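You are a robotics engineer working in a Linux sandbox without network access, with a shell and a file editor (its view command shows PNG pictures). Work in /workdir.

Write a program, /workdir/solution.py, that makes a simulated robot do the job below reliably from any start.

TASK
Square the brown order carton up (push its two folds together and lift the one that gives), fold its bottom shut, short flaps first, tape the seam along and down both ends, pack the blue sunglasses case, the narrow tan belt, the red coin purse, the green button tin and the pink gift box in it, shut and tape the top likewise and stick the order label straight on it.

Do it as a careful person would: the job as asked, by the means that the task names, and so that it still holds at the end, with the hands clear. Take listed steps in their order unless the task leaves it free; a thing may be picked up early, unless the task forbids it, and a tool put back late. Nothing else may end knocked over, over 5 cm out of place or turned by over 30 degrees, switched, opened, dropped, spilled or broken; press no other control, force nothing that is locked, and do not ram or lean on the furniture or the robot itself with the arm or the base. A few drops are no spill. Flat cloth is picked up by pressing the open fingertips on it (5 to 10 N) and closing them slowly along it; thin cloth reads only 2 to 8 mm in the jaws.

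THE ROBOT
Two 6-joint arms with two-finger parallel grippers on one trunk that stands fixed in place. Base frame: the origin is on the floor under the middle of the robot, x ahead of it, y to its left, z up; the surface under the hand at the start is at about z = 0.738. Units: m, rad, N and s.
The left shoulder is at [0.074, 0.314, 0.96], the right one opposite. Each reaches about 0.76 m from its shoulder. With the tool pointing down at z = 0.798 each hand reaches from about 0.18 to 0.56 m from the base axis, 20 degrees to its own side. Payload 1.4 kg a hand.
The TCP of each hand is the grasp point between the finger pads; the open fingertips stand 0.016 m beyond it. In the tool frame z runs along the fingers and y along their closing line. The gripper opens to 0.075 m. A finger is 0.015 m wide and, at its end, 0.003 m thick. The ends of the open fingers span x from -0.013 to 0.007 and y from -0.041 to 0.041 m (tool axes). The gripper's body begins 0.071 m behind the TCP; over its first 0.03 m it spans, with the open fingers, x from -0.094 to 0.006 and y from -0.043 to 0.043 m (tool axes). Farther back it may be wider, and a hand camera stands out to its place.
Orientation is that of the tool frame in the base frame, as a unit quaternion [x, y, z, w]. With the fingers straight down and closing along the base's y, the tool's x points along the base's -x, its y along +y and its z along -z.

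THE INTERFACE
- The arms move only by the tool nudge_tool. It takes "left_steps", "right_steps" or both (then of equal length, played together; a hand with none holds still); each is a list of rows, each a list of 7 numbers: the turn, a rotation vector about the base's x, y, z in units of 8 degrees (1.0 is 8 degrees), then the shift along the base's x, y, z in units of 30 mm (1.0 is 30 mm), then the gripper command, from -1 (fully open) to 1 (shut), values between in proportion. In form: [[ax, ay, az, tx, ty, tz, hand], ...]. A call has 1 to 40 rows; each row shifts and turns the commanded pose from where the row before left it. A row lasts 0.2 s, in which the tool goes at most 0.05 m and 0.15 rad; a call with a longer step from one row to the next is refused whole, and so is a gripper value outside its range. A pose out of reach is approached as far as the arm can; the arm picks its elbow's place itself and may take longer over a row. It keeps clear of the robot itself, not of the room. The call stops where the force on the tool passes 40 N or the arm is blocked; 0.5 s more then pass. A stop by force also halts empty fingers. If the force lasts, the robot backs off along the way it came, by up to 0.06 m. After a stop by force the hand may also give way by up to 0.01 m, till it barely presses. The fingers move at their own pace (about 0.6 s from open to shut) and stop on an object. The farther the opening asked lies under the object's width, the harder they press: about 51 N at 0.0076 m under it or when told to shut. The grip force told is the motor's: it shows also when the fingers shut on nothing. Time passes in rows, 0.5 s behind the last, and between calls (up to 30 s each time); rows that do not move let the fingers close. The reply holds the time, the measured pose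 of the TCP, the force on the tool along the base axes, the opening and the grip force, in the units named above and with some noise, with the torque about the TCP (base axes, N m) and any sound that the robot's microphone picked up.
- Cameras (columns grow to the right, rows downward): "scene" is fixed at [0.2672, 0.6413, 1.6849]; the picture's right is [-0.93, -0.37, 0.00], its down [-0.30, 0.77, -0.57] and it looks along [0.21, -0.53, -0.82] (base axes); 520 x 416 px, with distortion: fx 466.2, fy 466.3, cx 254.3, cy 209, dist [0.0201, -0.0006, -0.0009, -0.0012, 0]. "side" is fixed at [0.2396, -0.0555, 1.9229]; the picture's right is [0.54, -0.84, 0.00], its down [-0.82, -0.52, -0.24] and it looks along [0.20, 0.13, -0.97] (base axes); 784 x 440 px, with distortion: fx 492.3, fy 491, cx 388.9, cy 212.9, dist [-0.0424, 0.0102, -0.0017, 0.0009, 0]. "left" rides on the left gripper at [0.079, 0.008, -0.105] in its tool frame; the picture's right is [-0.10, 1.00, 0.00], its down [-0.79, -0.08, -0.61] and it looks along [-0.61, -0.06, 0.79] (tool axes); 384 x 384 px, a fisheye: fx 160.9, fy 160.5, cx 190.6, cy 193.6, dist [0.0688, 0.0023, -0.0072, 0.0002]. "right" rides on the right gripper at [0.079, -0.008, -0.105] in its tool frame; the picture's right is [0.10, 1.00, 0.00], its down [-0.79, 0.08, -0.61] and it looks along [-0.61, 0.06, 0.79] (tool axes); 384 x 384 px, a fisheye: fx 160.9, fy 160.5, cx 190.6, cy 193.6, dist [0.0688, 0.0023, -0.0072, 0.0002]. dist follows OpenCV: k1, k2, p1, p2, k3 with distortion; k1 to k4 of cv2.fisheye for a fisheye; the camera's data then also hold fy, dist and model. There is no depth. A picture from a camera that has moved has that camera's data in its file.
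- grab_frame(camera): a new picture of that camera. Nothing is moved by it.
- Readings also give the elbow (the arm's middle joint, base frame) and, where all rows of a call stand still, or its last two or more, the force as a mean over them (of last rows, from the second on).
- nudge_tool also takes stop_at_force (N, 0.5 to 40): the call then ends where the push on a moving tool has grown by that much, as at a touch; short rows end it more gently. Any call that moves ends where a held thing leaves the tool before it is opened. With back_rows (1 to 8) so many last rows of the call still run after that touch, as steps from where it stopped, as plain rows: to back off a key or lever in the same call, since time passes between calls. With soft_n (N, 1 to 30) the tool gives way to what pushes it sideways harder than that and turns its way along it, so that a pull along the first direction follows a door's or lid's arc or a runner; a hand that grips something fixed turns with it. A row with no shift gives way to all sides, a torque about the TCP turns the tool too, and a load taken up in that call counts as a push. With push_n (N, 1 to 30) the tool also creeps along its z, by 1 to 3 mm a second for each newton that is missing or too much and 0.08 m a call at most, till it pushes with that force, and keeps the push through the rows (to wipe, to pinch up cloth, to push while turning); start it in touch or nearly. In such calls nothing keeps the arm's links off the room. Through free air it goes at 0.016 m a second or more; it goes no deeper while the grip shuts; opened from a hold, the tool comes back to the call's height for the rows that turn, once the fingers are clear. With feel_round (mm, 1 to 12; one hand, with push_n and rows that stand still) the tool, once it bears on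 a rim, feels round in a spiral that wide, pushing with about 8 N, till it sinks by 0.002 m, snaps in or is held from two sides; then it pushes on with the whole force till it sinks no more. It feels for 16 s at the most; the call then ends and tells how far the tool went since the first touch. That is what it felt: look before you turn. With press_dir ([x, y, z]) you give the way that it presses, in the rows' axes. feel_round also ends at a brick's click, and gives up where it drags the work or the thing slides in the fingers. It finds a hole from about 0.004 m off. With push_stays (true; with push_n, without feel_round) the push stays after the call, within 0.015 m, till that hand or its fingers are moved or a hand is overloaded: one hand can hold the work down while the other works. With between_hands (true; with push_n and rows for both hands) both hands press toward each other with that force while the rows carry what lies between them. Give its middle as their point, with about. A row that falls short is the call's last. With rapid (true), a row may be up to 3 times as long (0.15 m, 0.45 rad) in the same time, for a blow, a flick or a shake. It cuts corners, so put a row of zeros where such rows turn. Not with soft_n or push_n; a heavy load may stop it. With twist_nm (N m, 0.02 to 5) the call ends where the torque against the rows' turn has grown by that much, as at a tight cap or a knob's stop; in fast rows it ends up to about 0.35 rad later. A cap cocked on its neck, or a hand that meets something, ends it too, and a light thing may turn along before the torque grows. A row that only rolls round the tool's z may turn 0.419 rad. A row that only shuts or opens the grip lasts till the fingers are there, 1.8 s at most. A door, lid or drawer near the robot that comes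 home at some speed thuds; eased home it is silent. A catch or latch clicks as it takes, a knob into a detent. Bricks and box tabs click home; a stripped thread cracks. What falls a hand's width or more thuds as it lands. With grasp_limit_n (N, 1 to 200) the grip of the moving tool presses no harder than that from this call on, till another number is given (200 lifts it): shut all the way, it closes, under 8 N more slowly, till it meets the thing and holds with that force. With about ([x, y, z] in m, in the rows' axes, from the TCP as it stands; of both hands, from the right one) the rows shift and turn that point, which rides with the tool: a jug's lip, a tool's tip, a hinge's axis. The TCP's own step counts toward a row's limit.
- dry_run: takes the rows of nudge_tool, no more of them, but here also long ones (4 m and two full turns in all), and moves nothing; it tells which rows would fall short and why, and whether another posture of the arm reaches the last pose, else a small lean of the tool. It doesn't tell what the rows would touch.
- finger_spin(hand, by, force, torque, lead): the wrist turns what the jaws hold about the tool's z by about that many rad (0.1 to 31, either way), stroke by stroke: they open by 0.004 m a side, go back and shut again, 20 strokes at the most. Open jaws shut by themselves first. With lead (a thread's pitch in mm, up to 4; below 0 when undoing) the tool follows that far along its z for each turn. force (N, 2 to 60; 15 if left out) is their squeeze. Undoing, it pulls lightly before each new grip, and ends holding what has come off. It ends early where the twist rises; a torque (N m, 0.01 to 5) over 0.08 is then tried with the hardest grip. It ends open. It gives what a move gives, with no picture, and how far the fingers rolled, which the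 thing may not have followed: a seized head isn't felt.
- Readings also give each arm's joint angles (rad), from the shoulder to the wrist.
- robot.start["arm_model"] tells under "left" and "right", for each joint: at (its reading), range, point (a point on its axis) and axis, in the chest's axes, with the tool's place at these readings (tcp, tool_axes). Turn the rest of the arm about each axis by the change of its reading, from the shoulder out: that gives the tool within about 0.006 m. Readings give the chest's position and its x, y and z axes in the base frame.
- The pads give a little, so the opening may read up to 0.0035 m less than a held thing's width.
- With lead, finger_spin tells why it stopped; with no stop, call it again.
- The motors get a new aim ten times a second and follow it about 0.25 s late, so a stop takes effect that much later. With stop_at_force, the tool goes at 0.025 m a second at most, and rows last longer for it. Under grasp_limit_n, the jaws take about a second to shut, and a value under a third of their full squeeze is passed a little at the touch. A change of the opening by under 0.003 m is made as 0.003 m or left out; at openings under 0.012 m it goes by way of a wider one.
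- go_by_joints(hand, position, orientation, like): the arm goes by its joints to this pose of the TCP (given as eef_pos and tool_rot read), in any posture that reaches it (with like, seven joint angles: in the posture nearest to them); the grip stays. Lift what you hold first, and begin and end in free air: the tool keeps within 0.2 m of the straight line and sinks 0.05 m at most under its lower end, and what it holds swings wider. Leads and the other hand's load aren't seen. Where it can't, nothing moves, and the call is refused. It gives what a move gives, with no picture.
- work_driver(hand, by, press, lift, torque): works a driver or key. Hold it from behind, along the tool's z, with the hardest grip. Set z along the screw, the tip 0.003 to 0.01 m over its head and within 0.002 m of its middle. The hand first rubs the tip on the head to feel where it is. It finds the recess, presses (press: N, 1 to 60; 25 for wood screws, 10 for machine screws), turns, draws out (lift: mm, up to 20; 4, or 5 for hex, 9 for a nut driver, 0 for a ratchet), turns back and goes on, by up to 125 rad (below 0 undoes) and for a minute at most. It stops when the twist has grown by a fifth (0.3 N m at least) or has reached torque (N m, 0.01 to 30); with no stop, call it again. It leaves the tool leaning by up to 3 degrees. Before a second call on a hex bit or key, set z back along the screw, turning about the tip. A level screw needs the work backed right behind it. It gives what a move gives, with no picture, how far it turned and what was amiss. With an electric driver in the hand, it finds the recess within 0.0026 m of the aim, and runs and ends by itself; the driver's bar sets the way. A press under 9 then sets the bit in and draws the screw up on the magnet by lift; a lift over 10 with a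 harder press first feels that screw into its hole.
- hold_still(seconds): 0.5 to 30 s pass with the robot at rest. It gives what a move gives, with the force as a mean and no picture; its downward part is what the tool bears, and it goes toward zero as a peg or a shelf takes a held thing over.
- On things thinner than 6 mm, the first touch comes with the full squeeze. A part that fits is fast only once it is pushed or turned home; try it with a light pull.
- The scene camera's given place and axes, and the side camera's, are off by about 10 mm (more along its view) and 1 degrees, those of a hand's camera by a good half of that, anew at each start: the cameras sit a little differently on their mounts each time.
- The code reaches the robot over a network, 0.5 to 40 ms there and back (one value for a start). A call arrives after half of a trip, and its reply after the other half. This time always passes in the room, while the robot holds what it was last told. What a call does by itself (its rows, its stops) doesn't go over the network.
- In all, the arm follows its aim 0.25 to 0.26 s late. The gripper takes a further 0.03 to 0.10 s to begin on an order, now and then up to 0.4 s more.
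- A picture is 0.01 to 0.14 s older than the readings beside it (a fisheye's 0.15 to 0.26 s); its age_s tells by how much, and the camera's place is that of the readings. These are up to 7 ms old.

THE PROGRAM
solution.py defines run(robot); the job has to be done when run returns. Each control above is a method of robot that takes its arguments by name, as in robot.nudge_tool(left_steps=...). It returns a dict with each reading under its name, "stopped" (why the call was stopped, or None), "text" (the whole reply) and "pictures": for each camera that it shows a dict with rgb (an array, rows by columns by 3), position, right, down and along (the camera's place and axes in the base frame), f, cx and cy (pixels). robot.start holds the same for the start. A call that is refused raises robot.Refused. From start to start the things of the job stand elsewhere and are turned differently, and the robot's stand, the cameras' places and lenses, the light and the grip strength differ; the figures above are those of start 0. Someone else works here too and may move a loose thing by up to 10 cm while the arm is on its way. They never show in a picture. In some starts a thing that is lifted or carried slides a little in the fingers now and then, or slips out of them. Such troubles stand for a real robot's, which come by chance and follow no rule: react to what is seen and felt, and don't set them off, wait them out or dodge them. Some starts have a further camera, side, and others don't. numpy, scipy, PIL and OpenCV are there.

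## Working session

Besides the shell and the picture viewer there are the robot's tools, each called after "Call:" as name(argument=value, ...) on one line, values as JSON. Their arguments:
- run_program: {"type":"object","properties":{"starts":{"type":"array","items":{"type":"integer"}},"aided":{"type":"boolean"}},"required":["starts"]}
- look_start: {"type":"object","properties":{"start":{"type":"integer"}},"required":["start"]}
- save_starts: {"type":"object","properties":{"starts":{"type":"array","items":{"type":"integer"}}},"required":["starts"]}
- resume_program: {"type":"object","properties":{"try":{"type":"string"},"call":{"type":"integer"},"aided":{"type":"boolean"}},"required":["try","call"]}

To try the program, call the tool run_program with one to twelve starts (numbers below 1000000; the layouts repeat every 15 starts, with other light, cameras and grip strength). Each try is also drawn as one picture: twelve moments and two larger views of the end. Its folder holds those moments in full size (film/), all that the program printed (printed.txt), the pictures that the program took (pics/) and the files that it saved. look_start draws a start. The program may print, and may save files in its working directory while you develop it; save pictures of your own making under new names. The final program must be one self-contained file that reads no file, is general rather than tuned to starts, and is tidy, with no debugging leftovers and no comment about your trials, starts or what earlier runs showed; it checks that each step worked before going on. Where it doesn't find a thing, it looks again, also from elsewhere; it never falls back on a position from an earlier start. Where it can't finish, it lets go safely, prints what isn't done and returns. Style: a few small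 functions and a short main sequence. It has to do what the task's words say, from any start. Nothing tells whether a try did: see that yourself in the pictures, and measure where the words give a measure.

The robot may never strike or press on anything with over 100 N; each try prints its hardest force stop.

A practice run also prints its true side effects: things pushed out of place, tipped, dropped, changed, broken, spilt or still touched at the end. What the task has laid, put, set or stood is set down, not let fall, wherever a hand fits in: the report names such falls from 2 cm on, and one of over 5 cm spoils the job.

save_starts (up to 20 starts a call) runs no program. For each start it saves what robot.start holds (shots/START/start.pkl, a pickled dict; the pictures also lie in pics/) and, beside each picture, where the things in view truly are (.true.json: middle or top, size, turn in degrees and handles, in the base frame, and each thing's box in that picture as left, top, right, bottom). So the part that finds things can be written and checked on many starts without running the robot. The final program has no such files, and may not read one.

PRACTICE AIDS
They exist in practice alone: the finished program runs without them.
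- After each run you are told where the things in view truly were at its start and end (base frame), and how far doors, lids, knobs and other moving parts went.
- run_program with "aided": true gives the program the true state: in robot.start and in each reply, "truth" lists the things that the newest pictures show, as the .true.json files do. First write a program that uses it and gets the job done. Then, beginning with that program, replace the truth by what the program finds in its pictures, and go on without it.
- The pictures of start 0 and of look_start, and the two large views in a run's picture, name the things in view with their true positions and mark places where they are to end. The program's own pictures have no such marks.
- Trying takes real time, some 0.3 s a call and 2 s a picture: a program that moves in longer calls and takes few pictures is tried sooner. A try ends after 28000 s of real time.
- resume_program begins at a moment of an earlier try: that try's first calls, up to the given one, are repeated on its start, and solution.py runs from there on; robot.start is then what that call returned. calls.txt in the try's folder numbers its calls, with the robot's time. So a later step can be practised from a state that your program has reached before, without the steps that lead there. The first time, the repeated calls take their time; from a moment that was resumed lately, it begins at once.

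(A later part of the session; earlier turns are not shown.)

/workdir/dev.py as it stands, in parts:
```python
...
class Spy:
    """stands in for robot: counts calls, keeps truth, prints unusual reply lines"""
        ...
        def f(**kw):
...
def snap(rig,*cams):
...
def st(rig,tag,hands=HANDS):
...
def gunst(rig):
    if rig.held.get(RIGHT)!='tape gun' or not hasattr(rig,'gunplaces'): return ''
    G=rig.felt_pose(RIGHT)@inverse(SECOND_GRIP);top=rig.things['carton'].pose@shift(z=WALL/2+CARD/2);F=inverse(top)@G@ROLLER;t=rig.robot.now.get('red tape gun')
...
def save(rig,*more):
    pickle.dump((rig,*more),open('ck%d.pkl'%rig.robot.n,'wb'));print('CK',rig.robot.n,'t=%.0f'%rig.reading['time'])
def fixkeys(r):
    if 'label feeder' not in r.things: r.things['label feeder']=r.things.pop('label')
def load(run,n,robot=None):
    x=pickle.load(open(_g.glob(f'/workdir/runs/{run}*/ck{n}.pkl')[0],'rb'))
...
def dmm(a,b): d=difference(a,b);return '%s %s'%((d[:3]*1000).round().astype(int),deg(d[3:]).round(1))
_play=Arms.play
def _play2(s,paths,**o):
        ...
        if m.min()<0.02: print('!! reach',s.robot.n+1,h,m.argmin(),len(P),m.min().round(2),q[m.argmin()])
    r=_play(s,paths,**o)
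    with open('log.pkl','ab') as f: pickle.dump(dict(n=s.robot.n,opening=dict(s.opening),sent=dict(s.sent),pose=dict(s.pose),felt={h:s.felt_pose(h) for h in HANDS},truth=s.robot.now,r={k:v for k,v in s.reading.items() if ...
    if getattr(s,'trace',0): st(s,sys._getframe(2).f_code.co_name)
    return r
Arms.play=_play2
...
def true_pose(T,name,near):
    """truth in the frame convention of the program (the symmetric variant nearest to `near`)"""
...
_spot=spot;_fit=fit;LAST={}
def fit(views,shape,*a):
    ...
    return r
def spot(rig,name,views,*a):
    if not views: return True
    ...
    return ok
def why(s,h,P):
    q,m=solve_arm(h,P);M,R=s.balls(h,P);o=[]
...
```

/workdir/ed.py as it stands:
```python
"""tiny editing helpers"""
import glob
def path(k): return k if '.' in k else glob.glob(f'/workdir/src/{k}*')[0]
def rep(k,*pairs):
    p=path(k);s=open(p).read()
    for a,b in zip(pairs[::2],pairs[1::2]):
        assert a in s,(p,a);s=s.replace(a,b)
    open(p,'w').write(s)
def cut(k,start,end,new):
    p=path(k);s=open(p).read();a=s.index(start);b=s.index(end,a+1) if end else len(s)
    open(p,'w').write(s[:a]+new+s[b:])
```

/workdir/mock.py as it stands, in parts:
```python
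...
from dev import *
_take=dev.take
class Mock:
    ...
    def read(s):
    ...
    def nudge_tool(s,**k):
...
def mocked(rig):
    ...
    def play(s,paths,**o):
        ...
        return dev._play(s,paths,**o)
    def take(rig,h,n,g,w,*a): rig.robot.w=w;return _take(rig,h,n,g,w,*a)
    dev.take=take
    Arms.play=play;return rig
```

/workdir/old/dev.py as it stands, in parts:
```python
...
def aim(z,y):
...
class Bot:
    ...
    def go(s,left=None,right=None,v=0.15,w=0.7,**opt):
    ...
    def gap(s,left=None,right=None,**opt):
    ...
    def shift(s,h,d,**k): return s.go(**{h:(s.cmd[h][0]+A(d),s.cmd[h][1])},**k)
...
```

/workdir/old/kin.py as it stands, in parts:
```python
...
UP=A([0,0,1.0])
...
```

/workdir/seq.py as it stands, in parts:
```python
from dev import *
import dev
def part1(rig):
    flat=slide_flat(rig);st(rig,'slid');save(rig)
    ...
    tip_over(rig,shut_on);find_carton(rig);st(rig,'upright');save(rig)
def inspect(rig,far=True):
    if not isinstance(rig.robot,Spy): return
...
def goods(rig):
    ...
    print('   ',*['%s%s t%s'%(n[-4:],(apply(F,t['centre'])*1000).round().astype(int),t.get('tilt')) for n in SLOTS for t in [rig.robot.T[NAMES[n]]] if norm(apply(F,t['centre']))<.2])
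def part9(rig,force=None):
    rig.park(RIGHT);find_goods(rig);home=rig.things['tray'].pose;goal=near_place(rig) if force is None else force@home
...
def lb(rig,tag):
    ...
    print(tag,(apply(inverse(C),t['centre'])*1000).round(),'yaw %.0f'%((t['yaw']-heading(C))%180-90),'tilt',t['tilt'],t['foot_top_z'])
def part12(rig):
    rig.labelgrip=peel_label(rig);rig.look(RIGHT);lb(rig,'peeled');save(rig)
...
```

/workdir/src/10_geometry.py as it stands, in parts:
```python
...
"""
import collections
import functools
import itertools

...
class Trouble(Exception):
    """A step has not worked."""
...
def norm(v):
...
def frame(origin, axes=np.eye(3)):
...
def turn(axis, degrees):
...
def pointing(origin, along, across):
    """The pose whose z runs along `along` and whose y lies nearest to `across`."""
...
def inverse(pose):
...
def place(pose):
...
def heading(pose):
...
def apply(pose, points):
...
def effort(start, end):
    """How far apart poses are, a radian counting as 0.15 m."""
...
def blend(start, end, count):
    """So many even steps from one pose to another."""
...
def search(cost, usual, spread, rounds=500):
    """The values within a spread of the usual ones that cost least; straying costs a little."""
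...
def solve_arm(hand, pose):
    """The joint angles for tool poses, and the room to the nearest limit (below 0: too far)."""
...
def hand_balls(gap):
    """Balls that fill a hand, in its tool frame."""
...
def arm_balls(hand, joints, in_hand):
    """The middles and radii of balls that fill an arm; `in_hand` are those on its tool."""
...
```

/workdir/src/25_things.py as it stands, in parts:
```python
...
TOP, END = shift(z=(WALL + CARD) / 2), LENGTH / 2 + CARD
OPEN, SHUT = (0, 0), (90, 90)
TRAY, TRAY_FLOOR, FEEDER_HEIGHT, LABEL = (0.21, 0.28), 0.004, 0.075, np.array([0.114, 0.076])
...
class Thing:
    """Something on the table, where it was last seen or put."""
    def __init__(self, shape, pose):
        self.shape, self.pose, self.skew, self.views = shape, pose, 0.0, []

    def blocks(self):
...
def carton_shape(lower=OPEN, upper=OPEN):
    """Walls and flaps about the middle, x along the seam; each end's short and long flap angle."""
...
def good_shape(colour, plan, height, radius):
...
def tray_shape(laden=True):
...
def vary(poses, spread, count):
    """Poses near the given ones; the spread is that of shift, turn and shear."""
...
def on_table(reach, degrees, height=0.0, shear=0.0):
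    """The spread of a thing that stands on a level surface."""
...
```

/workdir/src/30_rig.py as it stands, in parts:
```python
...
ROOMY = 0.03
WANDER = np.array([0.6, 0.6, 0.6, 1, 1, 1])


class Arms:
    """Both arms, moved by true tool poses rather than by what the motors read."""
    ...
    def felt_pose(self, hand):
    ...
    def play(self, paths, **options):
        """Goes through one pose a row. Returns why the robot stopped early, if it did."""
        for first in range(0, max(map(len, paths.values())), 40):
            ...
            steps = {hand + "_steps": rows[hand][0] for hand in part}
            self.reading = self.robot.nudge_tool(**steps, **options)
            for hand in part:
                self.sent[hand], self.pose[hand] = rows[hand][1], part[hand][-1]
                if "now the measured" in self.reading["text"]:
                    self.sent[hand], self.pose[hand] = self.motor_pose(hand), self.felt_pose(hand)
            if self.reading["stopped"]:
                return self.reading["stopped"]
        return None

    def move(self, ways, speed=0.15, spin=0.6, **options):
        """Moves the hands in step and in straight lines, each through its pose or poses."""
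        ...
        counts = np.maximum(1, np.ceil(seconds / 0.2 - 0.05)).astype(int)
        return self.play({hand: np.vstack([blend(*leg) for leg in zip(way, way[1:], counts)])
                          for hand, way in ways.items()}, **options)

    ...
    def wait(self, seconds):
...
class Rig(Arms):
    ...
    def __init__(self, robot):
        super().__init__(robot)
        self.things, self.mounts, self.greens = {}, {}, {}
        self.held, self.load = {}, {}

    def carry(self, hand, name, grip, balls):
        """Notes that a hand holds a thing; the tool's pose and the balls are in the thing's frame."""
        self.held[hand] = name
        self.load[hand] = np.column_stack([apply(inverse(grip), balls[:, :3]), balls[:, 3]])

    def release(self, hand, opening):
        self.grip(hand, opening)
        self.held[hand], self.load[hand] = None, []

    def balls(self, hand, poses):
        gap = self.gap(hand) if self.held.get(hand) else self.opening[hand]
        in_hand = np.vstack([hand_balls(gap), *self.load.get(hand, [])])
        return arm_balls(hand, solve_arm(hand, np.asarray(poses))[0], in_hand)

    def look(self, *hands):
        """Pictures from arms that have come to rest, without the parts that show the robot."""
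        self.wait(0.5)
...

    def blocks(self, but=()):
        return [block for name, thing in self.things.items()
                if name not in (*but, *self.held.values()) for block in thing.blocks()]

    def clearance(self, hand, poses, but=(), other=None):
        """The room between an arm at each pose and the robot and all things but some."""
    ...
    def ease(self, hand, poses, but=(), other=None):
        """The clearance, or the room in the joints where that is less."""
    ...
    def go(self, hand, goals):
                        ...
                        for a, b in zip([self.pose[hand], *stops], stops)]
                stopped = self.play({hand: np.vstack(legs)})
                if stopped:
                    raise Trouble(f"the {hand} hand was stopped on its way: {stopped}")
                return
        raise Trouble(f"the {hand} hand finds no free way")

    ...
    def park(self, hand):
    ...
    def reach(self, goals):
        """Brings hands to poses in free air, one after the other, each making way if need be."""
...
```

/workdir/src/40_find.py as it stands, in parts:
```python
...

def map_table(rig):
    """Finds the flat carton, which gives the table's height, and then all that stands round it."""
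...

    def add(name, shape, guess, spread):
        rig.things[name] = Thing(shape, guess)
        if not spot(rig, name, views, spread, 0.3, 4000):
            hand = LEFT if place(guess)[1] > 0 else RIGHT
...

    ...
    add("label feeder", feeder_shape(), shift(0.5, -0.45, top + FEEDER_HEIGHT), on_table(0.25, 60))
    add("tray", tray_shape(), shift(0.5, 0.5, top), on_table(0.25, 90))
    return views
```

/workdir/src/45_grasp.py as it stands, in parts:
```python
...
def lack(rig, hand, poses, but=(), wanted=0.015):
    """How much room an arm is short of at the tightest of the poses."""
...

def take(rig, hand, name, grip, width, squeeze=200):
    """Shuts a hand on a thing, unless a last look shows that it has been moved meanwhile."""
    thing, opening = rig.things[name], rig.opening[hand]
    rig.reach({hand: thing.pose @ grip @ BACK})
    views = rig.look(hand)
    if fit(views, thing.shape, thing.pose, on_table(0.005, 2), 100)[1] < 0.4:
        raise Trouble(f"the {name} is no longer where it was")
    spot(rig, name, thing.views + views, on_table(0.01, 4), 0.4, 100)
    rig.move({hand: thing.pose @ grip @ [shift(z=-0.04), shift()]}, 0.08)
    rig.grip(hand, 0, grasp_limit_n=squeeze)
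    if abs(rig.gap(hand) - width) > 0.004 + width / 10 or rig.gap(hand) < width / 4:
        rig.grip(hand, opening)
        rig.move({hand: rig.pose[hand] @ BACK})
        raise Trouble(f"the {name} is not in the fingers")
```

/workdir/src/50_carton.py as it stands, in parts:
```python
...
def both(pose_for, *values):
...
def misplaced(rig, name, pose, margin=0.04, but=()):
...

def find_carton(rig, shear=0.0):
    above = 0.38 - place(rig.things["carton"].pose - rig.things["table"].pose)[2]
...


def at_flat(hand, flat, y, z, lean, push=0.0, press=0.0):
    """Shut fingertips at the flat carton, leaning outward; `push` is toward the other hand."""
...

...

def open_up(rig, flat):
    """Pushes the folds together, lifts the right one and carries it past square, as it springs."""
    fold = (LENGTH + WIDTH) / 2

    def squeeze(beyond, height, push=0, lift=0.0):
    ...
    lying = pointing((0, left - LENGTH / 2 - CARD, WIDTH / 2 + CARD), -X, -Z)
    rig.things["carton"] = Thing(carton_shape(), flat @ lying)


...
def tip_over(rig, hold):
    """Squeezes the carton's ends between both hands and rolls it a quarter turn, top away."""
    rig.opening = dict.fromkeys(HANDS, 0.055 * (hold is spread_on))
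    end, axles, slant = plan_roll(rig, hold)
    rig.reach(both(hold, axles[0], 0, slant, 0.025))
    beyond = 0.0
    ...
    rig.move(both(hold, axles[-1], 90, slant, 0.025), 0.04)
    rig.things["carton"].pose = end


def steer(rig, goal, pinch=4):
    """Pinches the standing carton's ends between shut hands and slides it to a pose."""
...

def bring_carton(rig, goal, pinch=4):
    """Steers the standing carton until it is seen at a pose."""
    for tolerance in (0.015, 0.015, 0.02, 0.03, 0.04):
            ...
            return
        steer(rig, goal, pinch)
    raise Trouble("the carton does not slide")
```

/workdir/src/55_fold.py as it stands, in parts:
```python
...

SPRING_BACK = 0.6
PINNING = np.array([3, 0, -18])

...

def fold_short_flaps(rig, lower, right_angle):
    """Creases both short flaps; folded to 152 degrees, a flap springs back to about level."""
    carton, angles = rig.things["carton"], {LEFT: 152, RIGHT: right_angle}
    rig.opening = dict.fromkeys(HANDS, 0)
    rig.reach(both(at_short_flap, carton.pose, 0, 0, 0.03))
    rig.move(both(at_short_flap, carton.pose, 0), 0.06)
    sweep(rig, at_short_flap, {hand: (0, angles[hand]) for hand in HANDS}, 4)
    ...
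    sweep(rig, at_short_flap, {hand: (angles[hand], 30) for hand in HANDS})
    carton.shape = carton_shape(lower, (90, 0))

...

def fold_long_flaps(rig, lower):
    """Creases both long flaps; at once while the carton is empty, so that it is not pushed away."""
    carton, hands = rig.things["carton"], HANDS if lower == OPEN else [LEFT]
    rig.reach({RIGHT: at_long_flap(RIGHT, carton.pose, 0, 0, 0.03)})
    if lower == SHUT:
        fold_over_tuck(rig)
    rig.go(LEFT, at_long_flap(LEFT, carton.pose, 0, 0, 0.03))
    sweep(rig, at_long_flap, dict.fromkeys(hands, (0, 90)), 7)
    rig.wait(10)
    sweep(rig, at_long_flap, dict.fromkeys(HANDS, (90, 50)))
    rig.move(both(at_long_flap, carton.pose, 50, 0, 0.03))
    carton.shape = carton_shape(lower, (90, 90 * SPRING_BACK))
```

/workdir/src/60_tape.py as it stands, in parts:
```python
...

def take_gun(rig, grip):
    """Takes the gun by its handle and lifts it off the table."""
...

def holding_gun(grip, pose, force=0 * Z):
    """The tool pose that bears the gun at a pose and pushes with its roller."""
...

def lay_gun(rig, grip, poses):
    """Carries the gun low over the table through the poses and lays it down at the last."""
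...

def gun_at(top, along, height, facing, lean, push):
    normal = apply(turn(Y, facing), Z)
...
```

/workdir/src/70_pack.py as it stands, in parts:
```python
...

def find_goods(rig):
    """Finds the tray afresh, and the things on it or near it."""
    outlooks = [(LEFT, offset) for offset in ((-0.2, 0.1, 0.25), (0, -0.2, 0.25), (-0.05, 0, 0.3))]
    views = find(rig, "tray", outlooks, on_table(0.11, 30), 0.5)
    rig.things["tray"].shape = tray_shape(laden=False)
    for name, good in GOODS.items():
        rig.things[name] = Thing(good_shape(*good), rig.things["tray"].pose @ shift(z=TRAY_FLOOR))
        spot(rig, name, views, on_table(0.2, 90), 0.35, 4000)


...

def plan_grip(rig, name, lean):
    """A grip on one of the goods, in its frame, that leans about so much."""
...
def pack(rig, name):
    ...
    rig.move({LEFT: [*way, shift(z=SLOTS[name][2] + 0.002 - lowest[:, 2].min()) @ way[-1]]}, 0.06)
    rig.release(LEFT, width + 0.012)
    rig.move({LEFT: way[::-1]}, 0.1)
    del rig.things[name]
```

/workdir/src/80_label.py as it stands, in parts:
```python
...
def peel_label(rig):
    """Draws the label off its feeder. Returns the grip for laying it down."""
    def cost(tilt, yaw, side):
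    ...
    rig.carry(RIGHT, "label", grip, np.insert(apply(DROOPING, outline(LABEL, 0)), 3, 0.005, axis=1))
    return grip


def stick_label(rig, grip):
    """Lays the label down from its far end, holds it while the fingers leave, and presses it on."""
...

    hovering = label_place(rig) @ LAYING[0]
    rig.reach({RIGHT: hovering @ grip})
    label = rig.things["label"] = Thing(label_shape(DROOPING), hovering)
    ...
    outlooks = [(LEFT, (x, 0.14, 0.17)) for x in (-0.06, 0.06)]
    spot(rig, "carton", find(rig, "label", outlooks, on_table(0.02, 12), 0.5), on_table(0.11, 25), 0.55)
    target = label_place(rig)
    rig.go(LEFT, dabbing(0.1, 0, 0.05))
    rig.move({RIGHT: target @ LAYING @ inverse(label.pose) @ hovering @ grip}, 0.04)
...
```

Call:
resume_program(try="080_start17", call=559, aided=true)

```text
start 17: the program ran to its end; ended at 1198 s after 36 calls; force stops 0; side effects: none; picture: runs/081_start17/film.png
truly, at the start (base frame, m): brown order carton middle [0.393, 0.117, 0.738], turned -79.0 degrees; blue sunglasses case middle [0.454, 0.428, 0.757], turned 132.0 degrees; brown order carton inside top [0.349, 0.109, 0.824], turned -79.0 degrees; narrow tan belt middle [0.422, 0.337, 0.754], turned 129.0 degrees; red coin purse middle [0.495, 0.513, 0.752], turned 134.0 degrees; green button tin middle [0.359, 0.415, 0.751], turned 149.0 degrees; pink gift box middle [0.555, 0.439, 0.755], turned 123.0 degrees; order label middle [0.429, -0.47, 0.811], turned -97.0 degrees; brown order carton back bottom flap middle [0.332, -0.067, 0.747], turned to 0.0 degrees (shut 90.0, open 0.0); brown order carton front bottom flap middle [0.301, 0.099, 0.738], turned to 0.0 degrees (shut 90.0, open 0.0); brown order carton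 left bottom flap middle [0.298, 0.135, 0.744], turned to 0.0 degrees (shut 90.0, open 0.0); brown order carton back wall middle [0.425, -0.05, 0.747], turned to 178.0 degrees (shut 90.0, open 0.0); brown order carton left wall middle [0.387, 0.151, 0.744], turned to 2.0 degrees (shut 90.0, open 0.0); brown order carton back top flap middle [0.517, -0.033, 0.747], turned to 0.0 degrees (shut 90.0, open 0.0); brown order carton front top flap middle [0.486, 0.134, 0.738], turned to 0.0 degrees (shut 90.0, open 0.0); brown order carton left top flap middle [0.475, 0.168, 0.744], turned to 0.0 degrees (shut 90.0, open 0.0)
truly, at the end (base frame, m): brown order carton middle [0.529, 0.034, 0.788], turned -88.0 degrees; order label middle [0.404, 0.032, 0.841], turned 0.0 degrees; brown order carton back top flap middle [0.399, 0.024, 0.839], turned to 90.2 degrees (shut 90.0, open 0.0); brown order carton right top flap middle [0.443, -0.051, 0.835], turned to 89.9 degrees (shut 90.0, open 0.0); brown order carton left top flap middle [0.442, 0.107, 0.833], turned to 92.9 degrees (shut 90.0, open 0.0); brown order carton right wall middle [0.446, -0.094, 0.788], turned to 87.7 degrees (shut 90.0, open 0.0); brown order carton front top flap middle [0.486, 0.033, 0.839], turned to 90.2 degrees (shut 90.0, open 0.0); brown order carton back wall middle [0.356, 0.023, 0.788], turned to 92.3 degrees (shut 90.0, open 0.0); brown order carton left wall middle [0.439, 0.15, 0.788], turned to 87.7 degrees (shut 90.0, open 0.0); red tape gun middle [0.407, -0.331, 0.765], turned -3.0 degrees; carton leaflet middle [0.767, -0.054, 0.868], turned -89.0 degrees; label feeder middle [0.455, -0.474, 0.773], turned -97.0 degrees; cream picking tray middle [0.45, 0.429, 0.742], turned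 130.0 degrees
truly, parts that move: brown order carton back bottom flap turns from 90 (shut) to 0 (open) degrees: 0 at the start, 0 to 90 on the way, 90 at the end; brown order carton front bottom flap turns from 90 (shut) to 0 (open) degrees: 0 at the start, 0 to 0 on the way, 0 at the end; brown order carton left bottom flap turns from 90 (shut) to 0 (open) degrees: 0 at the start, 0 to 0 on the way, 0 at the end; brown order carton back wall turns from 90 (shut) to 0 (open) degrees: 178 at the start, 92.3 to 178 on the way, 92.3 at the end; brown order carton left wall turns from 90 (shut) to 0 (open) degrees: 2 at the start, 2 to 87.7 on the way, 87.7 at the end; brown order carton back top flap turns from 90 (shut) to 0 (open) degrees: 0 at the start, 0 to 90.2 on the way, 90.2 at the end; brown order carton front top flap turns from 90 (shut) to 0 (open) degrees: 0 at the start, 0 to 90.3 on the way, 90.2 at the end; brown order carton left top flap turns from 90 (shut) to 0 (open) degrees: 0 at the start, 0 to 93 on the way, 92.9 at the end
  see 565 label feeder 0.65  [ 0.416 -0.477] -7  moved 2 err [4 2 0] [0.  0.  1.4]
  last look 0.73
  see 568 label feeder 0.66  [ 0.416 -0.475] -8  moved 2 err [4 4 0] [0.  0.  0.1]
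peeled [-488.   96.   66.] yaw 80 tilt 42 [0.871, 0.941]
CK 573 t=1135
  see 580 label 0.81  [0.389 0.043] 92  moved 13 err [-1  6 27] [0.  0.  1.8]
  see 580 carton 0.78  [0.437 0.019] 91  moved 3 err [2 0 0] [-0.  -0.  -0.3]
  see 595 label 0.85  [0.398 0.024] 89  moved 6 err [1 1 0] [0.  0.  0.3]
stuck [ 5. 38.  1.] yaw -2 tilt 0 [0.84, 0.841]
CK 595 t=1198
```

View /workdir/runs/081_start17/film.png

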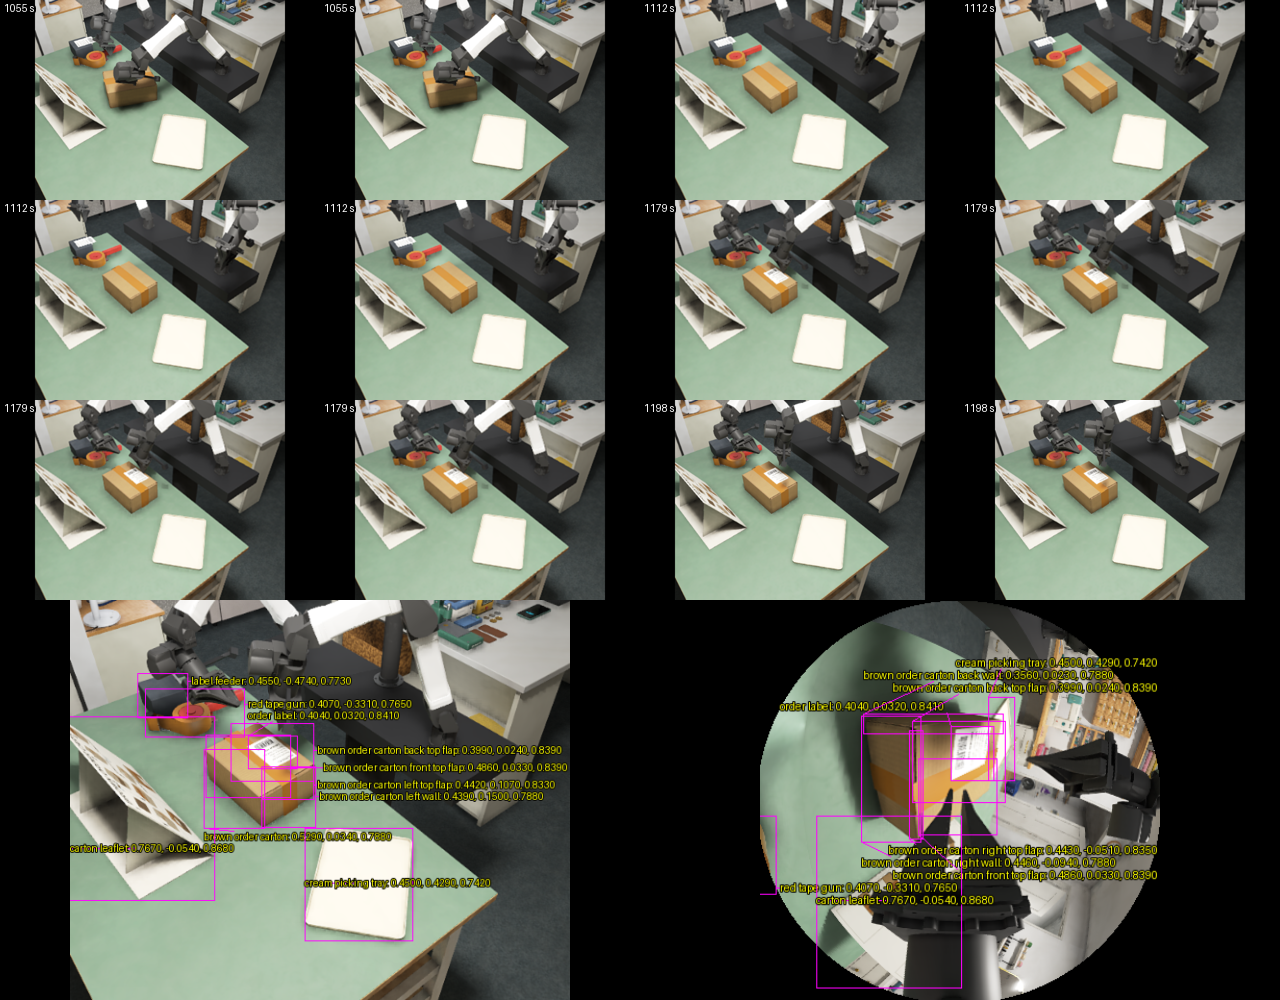

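```bash
cd /workdir && cp -r src old/src_081 && ./py - <<'E'
from ed import *
# ---- rig: stops and refusals are troubles; remember where things were taken
rep('30','''        """Goes through one pose a row. Returns why the robot stopped early, if it did."""''','''        """Goes through one pose a row."""''',
'''            self.reading = self.robot.nudge_tool(**steps, **options)
''','''            try:
                self.reading = self.robot.nudge_tool(**steps, **options)
            except self.robot.Refused as refusal:
                raise Trouble(f"a move was refused: {refusal}") from refusal
''',
'''                return self.reading["stopped"]
        return None
''','''                raise Trouble(f"a move was stopped: {self.reading['stopped']}")
''',
'''    def move(self, ways, speed=0.15, spin=0.6, **options):''','''    def move(self, ways, speed=0.15, spin=0.6):''',
'''        return self.play({hand: np.vstack([blend(*leg) for leg in zip(way, way[1:], counts)])
                          for hand, way in ways.items()}, **options)''','''        self.play({hand: np.vstack([blend(*leg) for leg in zip(way, way[1:], counts)])
                   for hand, way in ways.items()})''',
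'''                stopped = self.play({hand: np.vstack(legs)})
                if stopped:
                    raise Trouble(f"the {hand} hand was stopped on its way: {stopped}")
                return
''','''                self.play({hand: np.vstack(legs)})
                return
''',
'''WANDER = np.array([0.6, 0.6, 0.6, 1, 1, 1])
''','''WANDER = np.array([0.6, 0.6, 0.6, 1, 1, 1])
# A held thing: the tool's pose in its frame, where the tool took it, and balls that fill it.
Load = collections.namedtuple("Load", "name grip origin balls")
''',
'''        self.things, self.mounts, self.greens = {}, {}, {}
        self.held, self.load = {}, {}
''','''        self.things, self.held, self.mounts, self.greens = {}, {}, {}, {}
''',
'''        return [block for name, thing in self.things.items()
                if name not in (*but, *self.held.values()) for block in thing.blocks()]''','''        but = [*but, *(load.name for load in self.held.values())]
        return [block for name, thing in self.things.items() if name not in but
                for block in thing.blocks()]''')
cut('30','    def carry(','    def look(','''    def carry(self, hand, name, grip, balls):
        """Notes that a hand has taken a thing; the balls are given in the thing's frame."""
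        balls = np.column_stack([apply(inverse(grip), balls[:, :3]), balls[:, 3]])
        self.held[hand] = Load(name, grip, self.pose[hand], balls)

    def release(self, hand, opening):
        del self.held[hand]
        self.grip(hand, opening)

    def balls(self, hand, poses):
        in_hand = hand_balls(self.opening[hand])
        if hand in self.held:
            in_hand = np.vstack([hand_balls(self.gap(hand)), self.held[hand].balls])
        return arm_balls(hand, solve_arm(hand, np.asarray(poses))[0], in_hand)

''')
# ---- things / find
rep('25','self.shape, self.pose, self.skew, self.views = shape, pose, 0.0, []','''self.shape, self.pose, self.home = shape, pose, None
        self.views, self.score, self.skew = [], 0.0, 0.0''')
cut('40','def spot(','def map_table','''def spot(thing, views, spread, least, count=1500):
    """Notes where the pictures show a thing. Tells whether they do."""
    pose, thing.score = fit(views, thing.shape, thing.pose, spread, count)
    if thing.score > least:
        thing.pose = pointing(place(pose), pose[:3, 2], np.cross(pose[:3, 2], pose[:3, 0]))
        thing.views = views
        thing.skew = np.degrees(np.arctan(pose[:3, 0] @ pose[:3, 1]))
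    return thing.score > least


def look_at(rig, pose, outlooks, stray=0.0):
    """A view of a place from each (hand, camera offset)."""
    views = []
    for hand, offset in outlooks:
        rig.aim(hand, place(pose), offset + stray * RANDOM.uniform((0, -1, 0), 1))
        views += rig.look(hand)
    return views


def find(rig, name, outlooks, spread, least):
    """The pose of a thing, which is looked for from the outlooks and from elsewhere till it shows."""
    thing = rig.things[name]
    for stray in (0, 0.06, 0.1):
        if spot(thing, look_at(rig, thing.pose, outlooks, stray), spread * (1 + 8 * stray), least):
            return thing.pose
    raise Trouble(f"the {name} is not to be seen")


''')
rep('40','spot(rig, name, views, spread, 0.3, 4000)','spot(rig.things[name], views, spread, 0.3, 4000)','''on_table(0.25, 90))
    return views
''','''on_table(0.25, 90))
''')
# ---- grasp
cut('45','def take(',None,'''def take(rig, hand, name, grip, width, squeeze=200):
    """Shuts a hand on a thing, unless a last look shows that it has been moved meanwhile."""
    thing, opening = rig.things[name], rig.opening[hand]
    rig.reach({hand: thing.pose @ grip @ BACK})
    views = rig.look(hand)
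    if fit(views, thing.shape, thing.pose, on_table(0.005, 2), 100)[1] < 0.4:
        raise Trouble(f"the {name} is no longer where it was")
    spot(thing, thing.views + views, on_table(0.01, 4), 0.4, 100)
    rig.move({hand: thing.pose @ grip @ [shift(z=-0.04), shift()]}, 0.08)
    rig.grip(hand, 0, grasp_limit_n=squeeze)
    if abs(rig.gap(hand) - width) > 0.004 + width / 10 or rig.gap(hand) < width / 4:
        rig.grip(hand, opening)
        raise Trouble(f"the {name} is not in the fingers")


def let_go(rig):
    """Puts back what the hands hold, notes where they have lost a thing, and draws them clear."""
    for hand, load in list(rig.held.items()):
        if rig.gap(hand) < 0.01 or "left the" in (rig.reading["stopped"] or ""):
            thing = rig.things[load.name]
            strayed = place(rig.felt_pose(hand) @ inverse(load.grip) - thing.pose)
            thing.pose = shift(*strayed[:2]) @ thing.pose
            rig.release(hand, 0.02)
    for hand in sorted(HANDS, key=lambda hand: hand in rig.held):
        if rig.clearance(hand, rig.pose[hand]) < 0.01:
            poses = vary(rig.felt_pose(hand)[None], on_table(0.03, 0, 0.03), 300)
            rig.move({hand: poses[rig.ease(hand, poses, other=rig.pose[OTHER[hand]]).argmax()]}, 0.05)
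        if hand in rig.held:
            rig.reach({hand: shift(z=0.06) @ rig.held[hand].origin})
            rig.move({hand: rig.held[hand].origin}, 0.05)
            rig.release(hand, min(WIDE, rig.gap(hand) + 0.02))
            rig.move({hand: rig.pose[hand] @ BACK})


def insist(rig, step, *details):
    """Does a step, and starts it afresh if it does not work."""
    for _ in range(3):
        try:
            return step(rig, *details)
        except Trouble as trouble:
            print(f"Trying again: {trouble}.")
            let_go(rig)
    return step(rig, *details)


''')
# ---- carton
cut('50','def find_carton(','def at_flat(','''def carton_outlooks(rig, pose):
    above = 0.38 - place(pose - rig.things["table"].pose)[2]
    return [(hand, (-0.11, 0.25 * SIDE[hand], above)) for hand in HANDS]


def find_carton(rig):
    return find(rig, "carton", carton_outlooks(rig, rig.things["carton"].pose), on_table(0.11, 25), 0.55)


def confirm(rig, shape, pose, failure):
    """Checks that the carton now looks more like this shape and pose than as it did before."""
    views = look_at(rig, pose, carton_outlooks(rig, pose))
    before, after = rig.things["carton"], Thing(shape, pose)
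    spot(before, views, on_table(0.11, 25, shear=0.25), 0.55)
    if not spot(after, views, on_table(0.11, 25, shear=0.25), max(0.5, before.score)):
        raise Trouble(failure)
    rig.things["carton"] = after


''')
rep('50','''def open_up(rig, flat):
    """Pushes the folds together, lifts the right one and carries it past square, as it springs."""
    fold = (LENGTH + WIDTH) / 2
''','''def square_up(rig):
    """Pushes the folds together, lifts the right one and carries it past square, as it springs."""
    flat, fold = slide_flat(rig), (LENGTH + WIDTH) / 2
''','''    rig.things["carton"] = Thing(carton_shape(), flat @ lying)
''','''    confirm(rig, carton_shape(), flat @ lying, "the carton has not opened")
''','''    rig.opening = dict.fromkeys(HANDS, 0.055 * (hold is spread_on))
''','''    rig.opening = dict.fromkeys(HANDS, 0.055 * (hold is spread_on))
    find_carton(rig)
''','''    rig.things["carton"].pose = end
''','''    confirm(rig, rig.things["carton"].shape, end, "the carton has not rolled over")


def turn_upright(rig):
    """Rolls the carton onto its taped end."""
    rig.things["carton"] = Thing(carton_shape(SHUT), rig.things["carton"].pose @ turn(X, 180))
    for _ in range(2):
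        insist(rig, tip_over, shut_on)
''','def steer(rig, goal, pinch=4):','def steer(rig, goal, pinch):','''def bring_carton(rig, goal, pinch=4):
    """Steers the standing carton until it is seen at a pose."""''','''def bring_carton(rig, goal, lower):
    """Steers the carton, which stands on its open or its shut end, until it is seen at a pose."""''','steer(rig, goal, pinch)\n','steer(rig, goal, 4 if lower == OPEN else 7)\n')
# ---- folds
rep('55','''def fold_short_flaps(rig, lower, right_angle):
    """Creases both short flaps; folded to 152 degrees, a flap springs back to about level."""
    carton, angles = rig.things["carton"], {LEFT: 152, RIGHT: right_angle}
    rig.opening = dict.fromkeys(HANDS, 0)
    rig.reach(both(at_short_flap, carton.pose, 0, 0, 0.03))
    rig.move(both(at_short_flap, carton.pose, 0), 0.06)''','''def fold_short_flaps(rig, lower):
    """Creases the short flaps so far that they spring back to level, unless goods are in the way."""
    carton, angles = find_carton(rig), {LEFT: 152, RIGHT: 152 if lower == OPEN else 105}
    rig.opening = dict.fromkeys(HANDS, 0)
    rig.reach(both(at_short_flap, carton, 0, 0, 0.03))
    rig.move(both(at_short_flap, carton, 0), 0.06)''',
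'''    carton.shape = carton_shape(lower, (90, 0))''','''    confirm(rig, carton_shape(lower, (90, 0)), carton, "the short flaps still stand up")''')
cut('55','def fold_long_flaps',None,'''def fold_long_flaps(rig, lower):
    """Creases both long flaps; at once while the carton is empty, so that it is not pushed away."""
    bring_carton(rig, taping_place(rig), lower)
    carton, rig.opening = rig.things["carton"].pose, dict.fromkeys(HANDS, 0)
    rig.reach({RIGHT: at_long_flap(RIGHT, carton, 0, 0, 0.03)})
    if lower == SHUT:
        fold_over_tuck(rig)
    rig.go(LEFT, at_long_flap(LEFT, carton, 0, 0, 0.03))
    sweep(rig, at_long_flap, dict.fromkeys(HANDS if lower == OPEN else [LEFT], (0, 90)), 7)
    rig.wait(10)
    sweep(rig, at_long_flap, dict.fromkeys(HANDS, (90, 50)))
    rig.move(both(at_long_flap, carton, 50, 0, 0.03))
    confirm(rig, carton_shape(lower, AJAR), carton, "the long flaps still stand up")


''')
rep('55','SPRING_BACK = 0.6\n','')
rep('25','OPEN, SHUT = (0, 0), (90, 90)','OPEN, AJAR, SHUT = (0, 0), (90, 54), (90, 90)')
# ---- tape
cut('60','def take_gun(','def holding_gun(','')
cut('60','def lay_gun(','def gun_at(','''def find_gun(rig):
    outlooks = [(RIGHT, (-0.12, y, 0.25)) for y in (-0.12, 0.04)]
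    return find(rig, "tape gun", outlooks, on_table(0.11, 60), 0.55)


def lift_gun(rig, grip):
    rig.opening[RIGHT] = 0.06
    take(rig, RIGHT, "tape gun", grip, 0.021)
    rig.carry(RIGHT, "tape gun", grip, GUN_BALLS)
    rig.move({RIGHT: holding_gun(grip, shift(z=0.012) @ rig.things["tape gun"].pose)}, 0.05)


def lay_gun(rig, goal):
    """Carries the gun low over the table from where it last lay, and lays it down."""
    gun, grip = rig.things["tape gun"], rig.held[RIGHT].grip
    way = shift(z=0.012) @ blend(gun.pose, goal, 6)
    rig.move({RIGHT: [holding_gun(grip, pose) for pose in way]}, 0.08, 0.4)
    rig.move({RIGHT: goal @ grip}, 0.03)
    rig.release(RIGHT, 0.06)
    gun.pose = goal
    rig.move({RIGHT: rig.pose[RIGHT] @ BACK})


def unhandy(rig, gun, grips):
    poses = gun @ np.array(grips)
    return lack(rig, RIGHT, np.vstack([poses, poses @ BACK]), ["tape gun", "table"], 0.02)


def turning_place(rig, start):
    """Where the gun can be laid down so that both grips are in reach."""
    def pose(x, y, yaw):
        return shift(x, y) @ start @ turn(Z, yaw - heading(start))

    def cost(*values):
        way = zip(blend(start, pose(*values), 4), (0, 0.005, 0.01, 0.02))
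        return (unhandy(rig, pose(*values), [FIRST_GRIP, SECOND_GRIP])
                + sum(misplaced(rig, "tape gun", *step) for step in way))

    choices = [search(cost, (0, 0, yaw), (0.15, 0.25, 50)) for yaw in (-50, 75)]
    return pose(*min(choices, key=lambda values: cost(*values)))


def take_gun(rig, grip, other_grip):
    """Lifts the gun with a grip; where that is out of reach, the other grip turns it first."""
    gun, start = rig.things["tape gun"], find_gun(rig)
    if gun.home is None:
        gun.home = start
    if unhandy(rig, start, [grip]) > 0.015:
        lift_gun(rig, other_grip)
        lay_gun(rig, turning_place(rig, start))
        find_gun(rig)
    lift_gun(rig, grip)


def return_gun(rig):
    take_gun(rig, FIRST_GRIP, SECOND_GRIP)
    lay_gun(rig, rig.things["tape gun"].home)
    if effort(find_gun(rig), rig.things["tape gun"].home) > 0.04:
        raise Trouble("the tape gun is not back in its place")


''')
s=open(path('60')).read().rstrip('\n')+'''


def use_gun(rig, lower):
    """Fetches the gun, runs it over the carton and lays it down again."""
    bring_carton(rig, taping_place(rig), lower)
    take_gun(rig, SECOND_GRIP, FIRST_GRIP)
    raised = holding_gun(SECOND_GRIP, shift(z=0.06) @ rig.things["tape gun"].pose)
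    rig.move({RIGHT: raised})
    tape_seam(rig)
    rig.things["carton"].shape = carton_shape(lower, SHUT)
    rig.reach({RIGHT: raised})
    lay_gun(rig, rig.things["tape gun"].pose)


def taped_share(view, face, start, end):
    """How much of a stretch along a face's x looks yellower than the card beside it."""
    x, y = np.meshgrid(np.arange(start, end, 0.004), np.r_[-0.012:0.012:4j, -0.05, -0.04, 0.04, 0.05])
    pixels = view.pixels(apply(face, np.dstack([x, y, 0 * x]))).astype(np.float32)
    red, _, blue = np.moveaxis(cv2.remap(cv2.blur(view.rgb, (3, 3)), pixels, None, cv2.INTER_LINEAR), 2, 0)
    tape, card = (blue / (red + 1.0)).reshape(2, 4, -1).mean(1)
    return np.mean(tape < 0.8 * card)


def tape_shut(rig, lower):
    """Tapes the carton's upper end, and checks the seam and both ends with the gun put away."""
    insist(rig, use_gun, lower)
    insist(rig, return_gun)
    insist(rig, bring_carton, facing_place(rig), lower)
    top, shares = rig.things["carton"].pose @ TOP, []
    for hand in HANDS:
        edge = top @ turn(Z, 90 - 90 * SIDE[hand]) @ shift(END)
        view, = look_at(rig, edge, [(hand, edge[:3, :3] @ (0.13, 0, 0.15))])
        shares += [taped_share(view, edge, -END, -0.01), taped_share(view, edge @ turn(Y, 90), 0.01, 0.045)]
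    print("  tape", np.round(shares, 2))
    if min(shares) < 0.6:
        raise Trouble("the tape has gaps")


'''
open(path('60'),'w').write(s)
# ---- pack
rep('70','''    views = find(rig, "tray", outlooks, on_table(0.11, 30), 0.5)
    rig.things["tray"].shape = tray_shape(laden=False)
    for name, good in GOODS.items():
        rig.things[name] = Thing(good_shape(*good), rig.things["tray"].pose @ shift(z=TRAY_FLOOR))
        spot(rig, name, views, on_table(0.2, 90), 0.35, 4000)
''','''    return find(rig, "tray", outlooks, on_table(0.11, 30), 0.5)


def find_goods(rig):
    """Finds the tray afresh, and the things on it or near it."""
    tray, floor = rig.things["tray"], find_tray(rig) @ shift(z=TRAY_FLOOR)
    tray.shape = tray_shape(laden=False)
    for name, good in GOODS.items():
        rig.things[name] = Thing(good_shape(*good), floor)
        spot(rig.things[name], tray.views, on_table(0.2, 90), 0.35, 4000)
''','''def find_goods(rig):
    """Finds the tray afresh, and the things on it or near it."""
    outlooks''','''def find_tray(rig):
    outlooks''','def plan_grip(','''def fetch_tray(rig):
    tray = rig.things["tray"]
    rig.park(RIGHT)
    find_goods(rig)
    if tray.home is None:
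        tray.home = tray.pose
    goal = near_place(rig)
    if effort(tray.pose, goal) > 0.03:
        drag_tray(rig, goal)
        find_goods(rig)
    if norm(place(tray.pose - goal)) > 0.035:
        raise Trouble("the tray has not come near")


def return_tray(rig):
    for tolerance in (0.02, 0.03, 0.04):
        if effort(find_tray(rig), rig.things["tray"].home) < tolerance:
            return
        drag_tray(rig, rig.things["tray"].home)
    raise Trouble("the tray is not back in its place")


def plan_grip(''','''    rig.release(LEFT, width + 0.012)
''','''    if rig.gap(LEFT) < 0.01:
        raise Trouble(f"the {name} has slipped out")
    rig.release(LEFT, width + 0.012)
''')
rep('80','''    spot(rig, "carton", find(rig, "label", outlooks, on_table(0.02, 12), 0.5), on_table(0.11, 25), 0.55)
''','''    find(rig, "label", outlooks, on_table(0.02, 12), 0.5)
    spot(rig.things["carton"], label.views, on_table(0.11, 25), 0.55)
''','''    """Draws the label off its feeder. Returns the grip for laying it down."""''','''    """Draws the label off its feeder with a grip that also serves for laying it down."""''','''    return grip
''','','def stick_label(rig, grip):','def stick_label(rig):','''    hovering = label_place(rig) @ LAYING[0]
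''','''    hovering, grip = label_place(rig) @ LAYING[0], rig.held[RIGHT].grip
''')
open('src/90_main.py','w').write('''# ---------------------------------------------------------------- the job

STEPS = [("finding the things", map_table),
         ("squaring the carton up", square_up),
         ("standing it bottom up", tip_over, spread_on),
         ("folding the short bottom flaps", fold_short_flaps, OPEN),
         ("folding the long bottom flaps", fold_long_flaps, OPEN),
         ("taping the bottom", tape_shut, OPEN),
         ("turning the carton upright", turn_upright),
         ("fetching the tray", fetch_tray),
         *[(f"packing the {name}", pack, name) for name in SLOTS],
         ("putting the tray back", return_tray),
         ("folding the short top flaps", fold_short_flaps, SHUT),
         ("folding the long top flaps", fold_long_flaps, SHUT),
         ("taping the top", tape_shut, SHUT),
         ("taking the label", peel_label),
         ("sticking it on", stick_label)]


def run(robot):
    rig = Rig(robot)
    for number, (_, *step) in enumerate(STEPS):
        try:
            insist(rig, *step)
        except Trouble as trouble:
            print(f"Stopping: {trouble}. Not done:", ", ".join(name for name, *_ in STEPS[number:]))
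            break
    with contextlib.suppress(Trouble):
        let_go(rig)
        for hand in HANDS:
            rig.park(hand)
''')
rep('10','import collections\n','import collections\nimport contextlib\n')
# ---- dev
cut('dev.py','def spot(rig','def why(','''def spot(t,views,*a):
    if not views: return True
    rig=RIG[0];name=next((k for k,v in rig.things.items() if v is t),'carton');conf=sys._getframe(1).f_code.co_name=='confirm'
    before=t.pose;ok=_spot(t,views,*a);T={}
    if conf and t is rig.things['carton']: print('  (before %.2f)'%t.score,end='');return ok
    for v in views:T.update(v.truth)
    F=true_pose(T,name,t.pose);G=getattr(rig,'gauge',None)
    if G is None and F is not None and ok: rig.__dict__.setdefault('pairs',[]).append((place(F),place(t.pose)))
    if G is not None or not ok or name in('board','table') or not T:
        print('  see',rig.robot.n,name,'%.2f'%LAST['fit'][1],'' if ok else 'NO',place(t.pose)[:2],'%.0f'%heading(t.pose),'skew %.0f'%t.skew if abs(t.skew)>.1 else '','moved %.0f'%(1000*norm(place(before)-place(t.pose))),'err '+dmm(G@F,t.pose) if F is not None and G is not None else '',flush=True)
    if G is None and name=='tray' and hasattr(rig,'pairs'):
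        a,b=map(A,zip(*rig.pairs));ca,cb=(a-a.mean(0))@[1,1j,0],(b-b.mean(0))@[1,1j,0]
        rig.gauge=frame(b[0])@turn(Z,deg(np.angle((cb*ca.conj()).sum())))@frame(-a[0]);print('  gauge',dmm(np.eye(4),rig.gauge),((apply(rig.gauge,a)-b)[1:,:2]*1000).round().ravel())
    return ok
RIG=[None];_insist=insist
def insist(rig,step,*d):
    def logged(rig,*d):
        try: r=step(rig,*d)
        except Trouble as e:
            print('TROUBLE',rig.robot.n,e,[f.name for f in __import__('traceback').extract_tb(e.__traceback__)][1:]);st(rig,'  state');snap(rig)
            rig.troubles=getattr(rig,'troubles',0)+1
            if rig.troubles>=getattr(rig,'patience',5): raise Abort()
            raise
        st(rig,'DONE '+step.__name__);AFTER_STEP.get(step.__name__,len)(rig) if step.__name__ in AFTER_STEP else 0;save(rig);return r
    return _insist(rig,logged,*d)
class Abort(Exception): pass
AFTER_STEP={}
def steps(rig,first=0,last=99):
    RIG[0]=rig;rig.troubles=0
    try:
        for i,(name,*s) in list(enumerate(STEPS))[first:last]: print('STEP',i,name);insist(rig,*s)
        if last==99: let_go(rig);[rig.park(h) for h in HANDS];print('ALL DONE')
    except (Abort,Trouble) as e: print('GAVE UP',e)
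''')
rep('dev.py',"if rig.held.get(RIGHT)!='tape gun' or not hasattr(rig,'gunplaces'): return ''","if RIGHT not in rig.held or not np.allclose(rig.held[RIGHT].grip,SECOND_GRIP) or not hasattr(rig,'gauge'): return ''",
"def fixkeys(r):\n","def fixkeys(r):\n    RIG[0]=r;r.held={h:l for h,l in getattr(r,'held',{}).items() if isinstance(l,Load)};[t.__dict__.setdefault(k,v) for t in r.things.values() for k,v in(('home',None),('score',0))]\n",
"    r=_play(s,paths,**o)\n","    r=None\n    try: _play(s,paths,**o)\n    except Trouble as e: r=e\n","sys._getframe(2).f_code.co_name)\n    return r","sys._getframe(2).f_code.co_name)\n    if r: raise r")
s=open('seq.py').read()
keep=s[s.index('def inspect'):s.index('def part9')]+s[s.index('def lb('):s.index('def part12')]
open('seq.py','w').write('from dev import *\nimport dev\n'+keep+"AFTER_STEP.update(pack=lambda r:r.robot.T and goods(r),stick_label=lambda r:r.robot.T and lb(r,'LABEL'))\n")
E
cat > full.sh <<'E'
#!/bin/bash
cat > /workdir/solution.py <<F
import sys; sys.path.insert(0,'/workdir')
from seq import *
def run(robot):
    rig=Rig(Spy(robot))
    with open('out.txt','w',1) as f, contextlib.redirect_stdout(f): ${1:-steps(rig)}
F
E
chmod +x full.sh
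cat > tmp/t.py <<'E'
from mock import *
import seq,dev,io
dev.snap=dev.save=dev.st=lambda *a:0
for s in map(int,sys.argv[1:] or (15,16,17,20,21,22,24,25,26,28,29)):
    rig=mocked(pickle.load(open(f'tmp/rig{s}.pkl','rb')));t=time.time();f=io.StringIO();rig.patience=2
    with contextlib.redirect_stdout(f): steps(rig,1)
    print('==',s,'t %.0f cpu %.0f'%(rig.robot.t,time.time()-t),*['\n'+l for l in f.getvalue().split('\n') if l and not l.startswith(('STEP','ALL','  tape'))])
E
./py - <<'E'
from ed import *
rep('mock.py',"    dev.take=take\n","    dev.take=take;dev.taped_share=lambda *a:1;dev.look_at=lambda *a:_look_at(*a) or [0]\n","_take=dev.take","_take=dev.take;_look_at=dev.look_at")
E
(./py tmp/t.py 15 16 17 20 21 22 > tmp/o1 2>&1 &  ./py tmp/t.py 24 25 26 28 29 > tmp/o2 2>&1; wait); cat tmp/o1 tmp/o2 | grep -v fold_over_tuck | cut -c1-200
```

```text
== 15 t 930 cpu 77 
!! near ['move', 'roll', 'tape_seam'] right 5 6 -0.002 body/board 
!! near ['move', 'roll', 'tape_seam'] right 0 20 0.003 body/board
== 16 t 933 cpu 75 
== 17 t 909 cpu 74 
!! near ['move', 'roll', 'tape_seam'] right 5 6 -0.003 body/board
== 20 t 900 cpu 74 
!! reach ['move', 'square_up', 'logged'] right 1 2 -0.01 [0.468 0.747 0.733 1.545 1.653 0.469] 
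== 21 t 949 cpu 79 
== 22 t 939 cpu 80 
== 24 t 939 cpu 77 
!! near ['move', 'roll', 'tape_seam'] right 5 6 -0.0 body/board
== 25 t 918 cpu 75 
== 26 t 957 cpu 75 
== 28 t 956 cpu 77 
== 29 t 905 cpu 77 
!! near ['move', 'roll', 'tape_seam'] right 5 6 0.003 body/board
```

```bash
cd /workdir && ./full.sh
```

```text
(no output)
```

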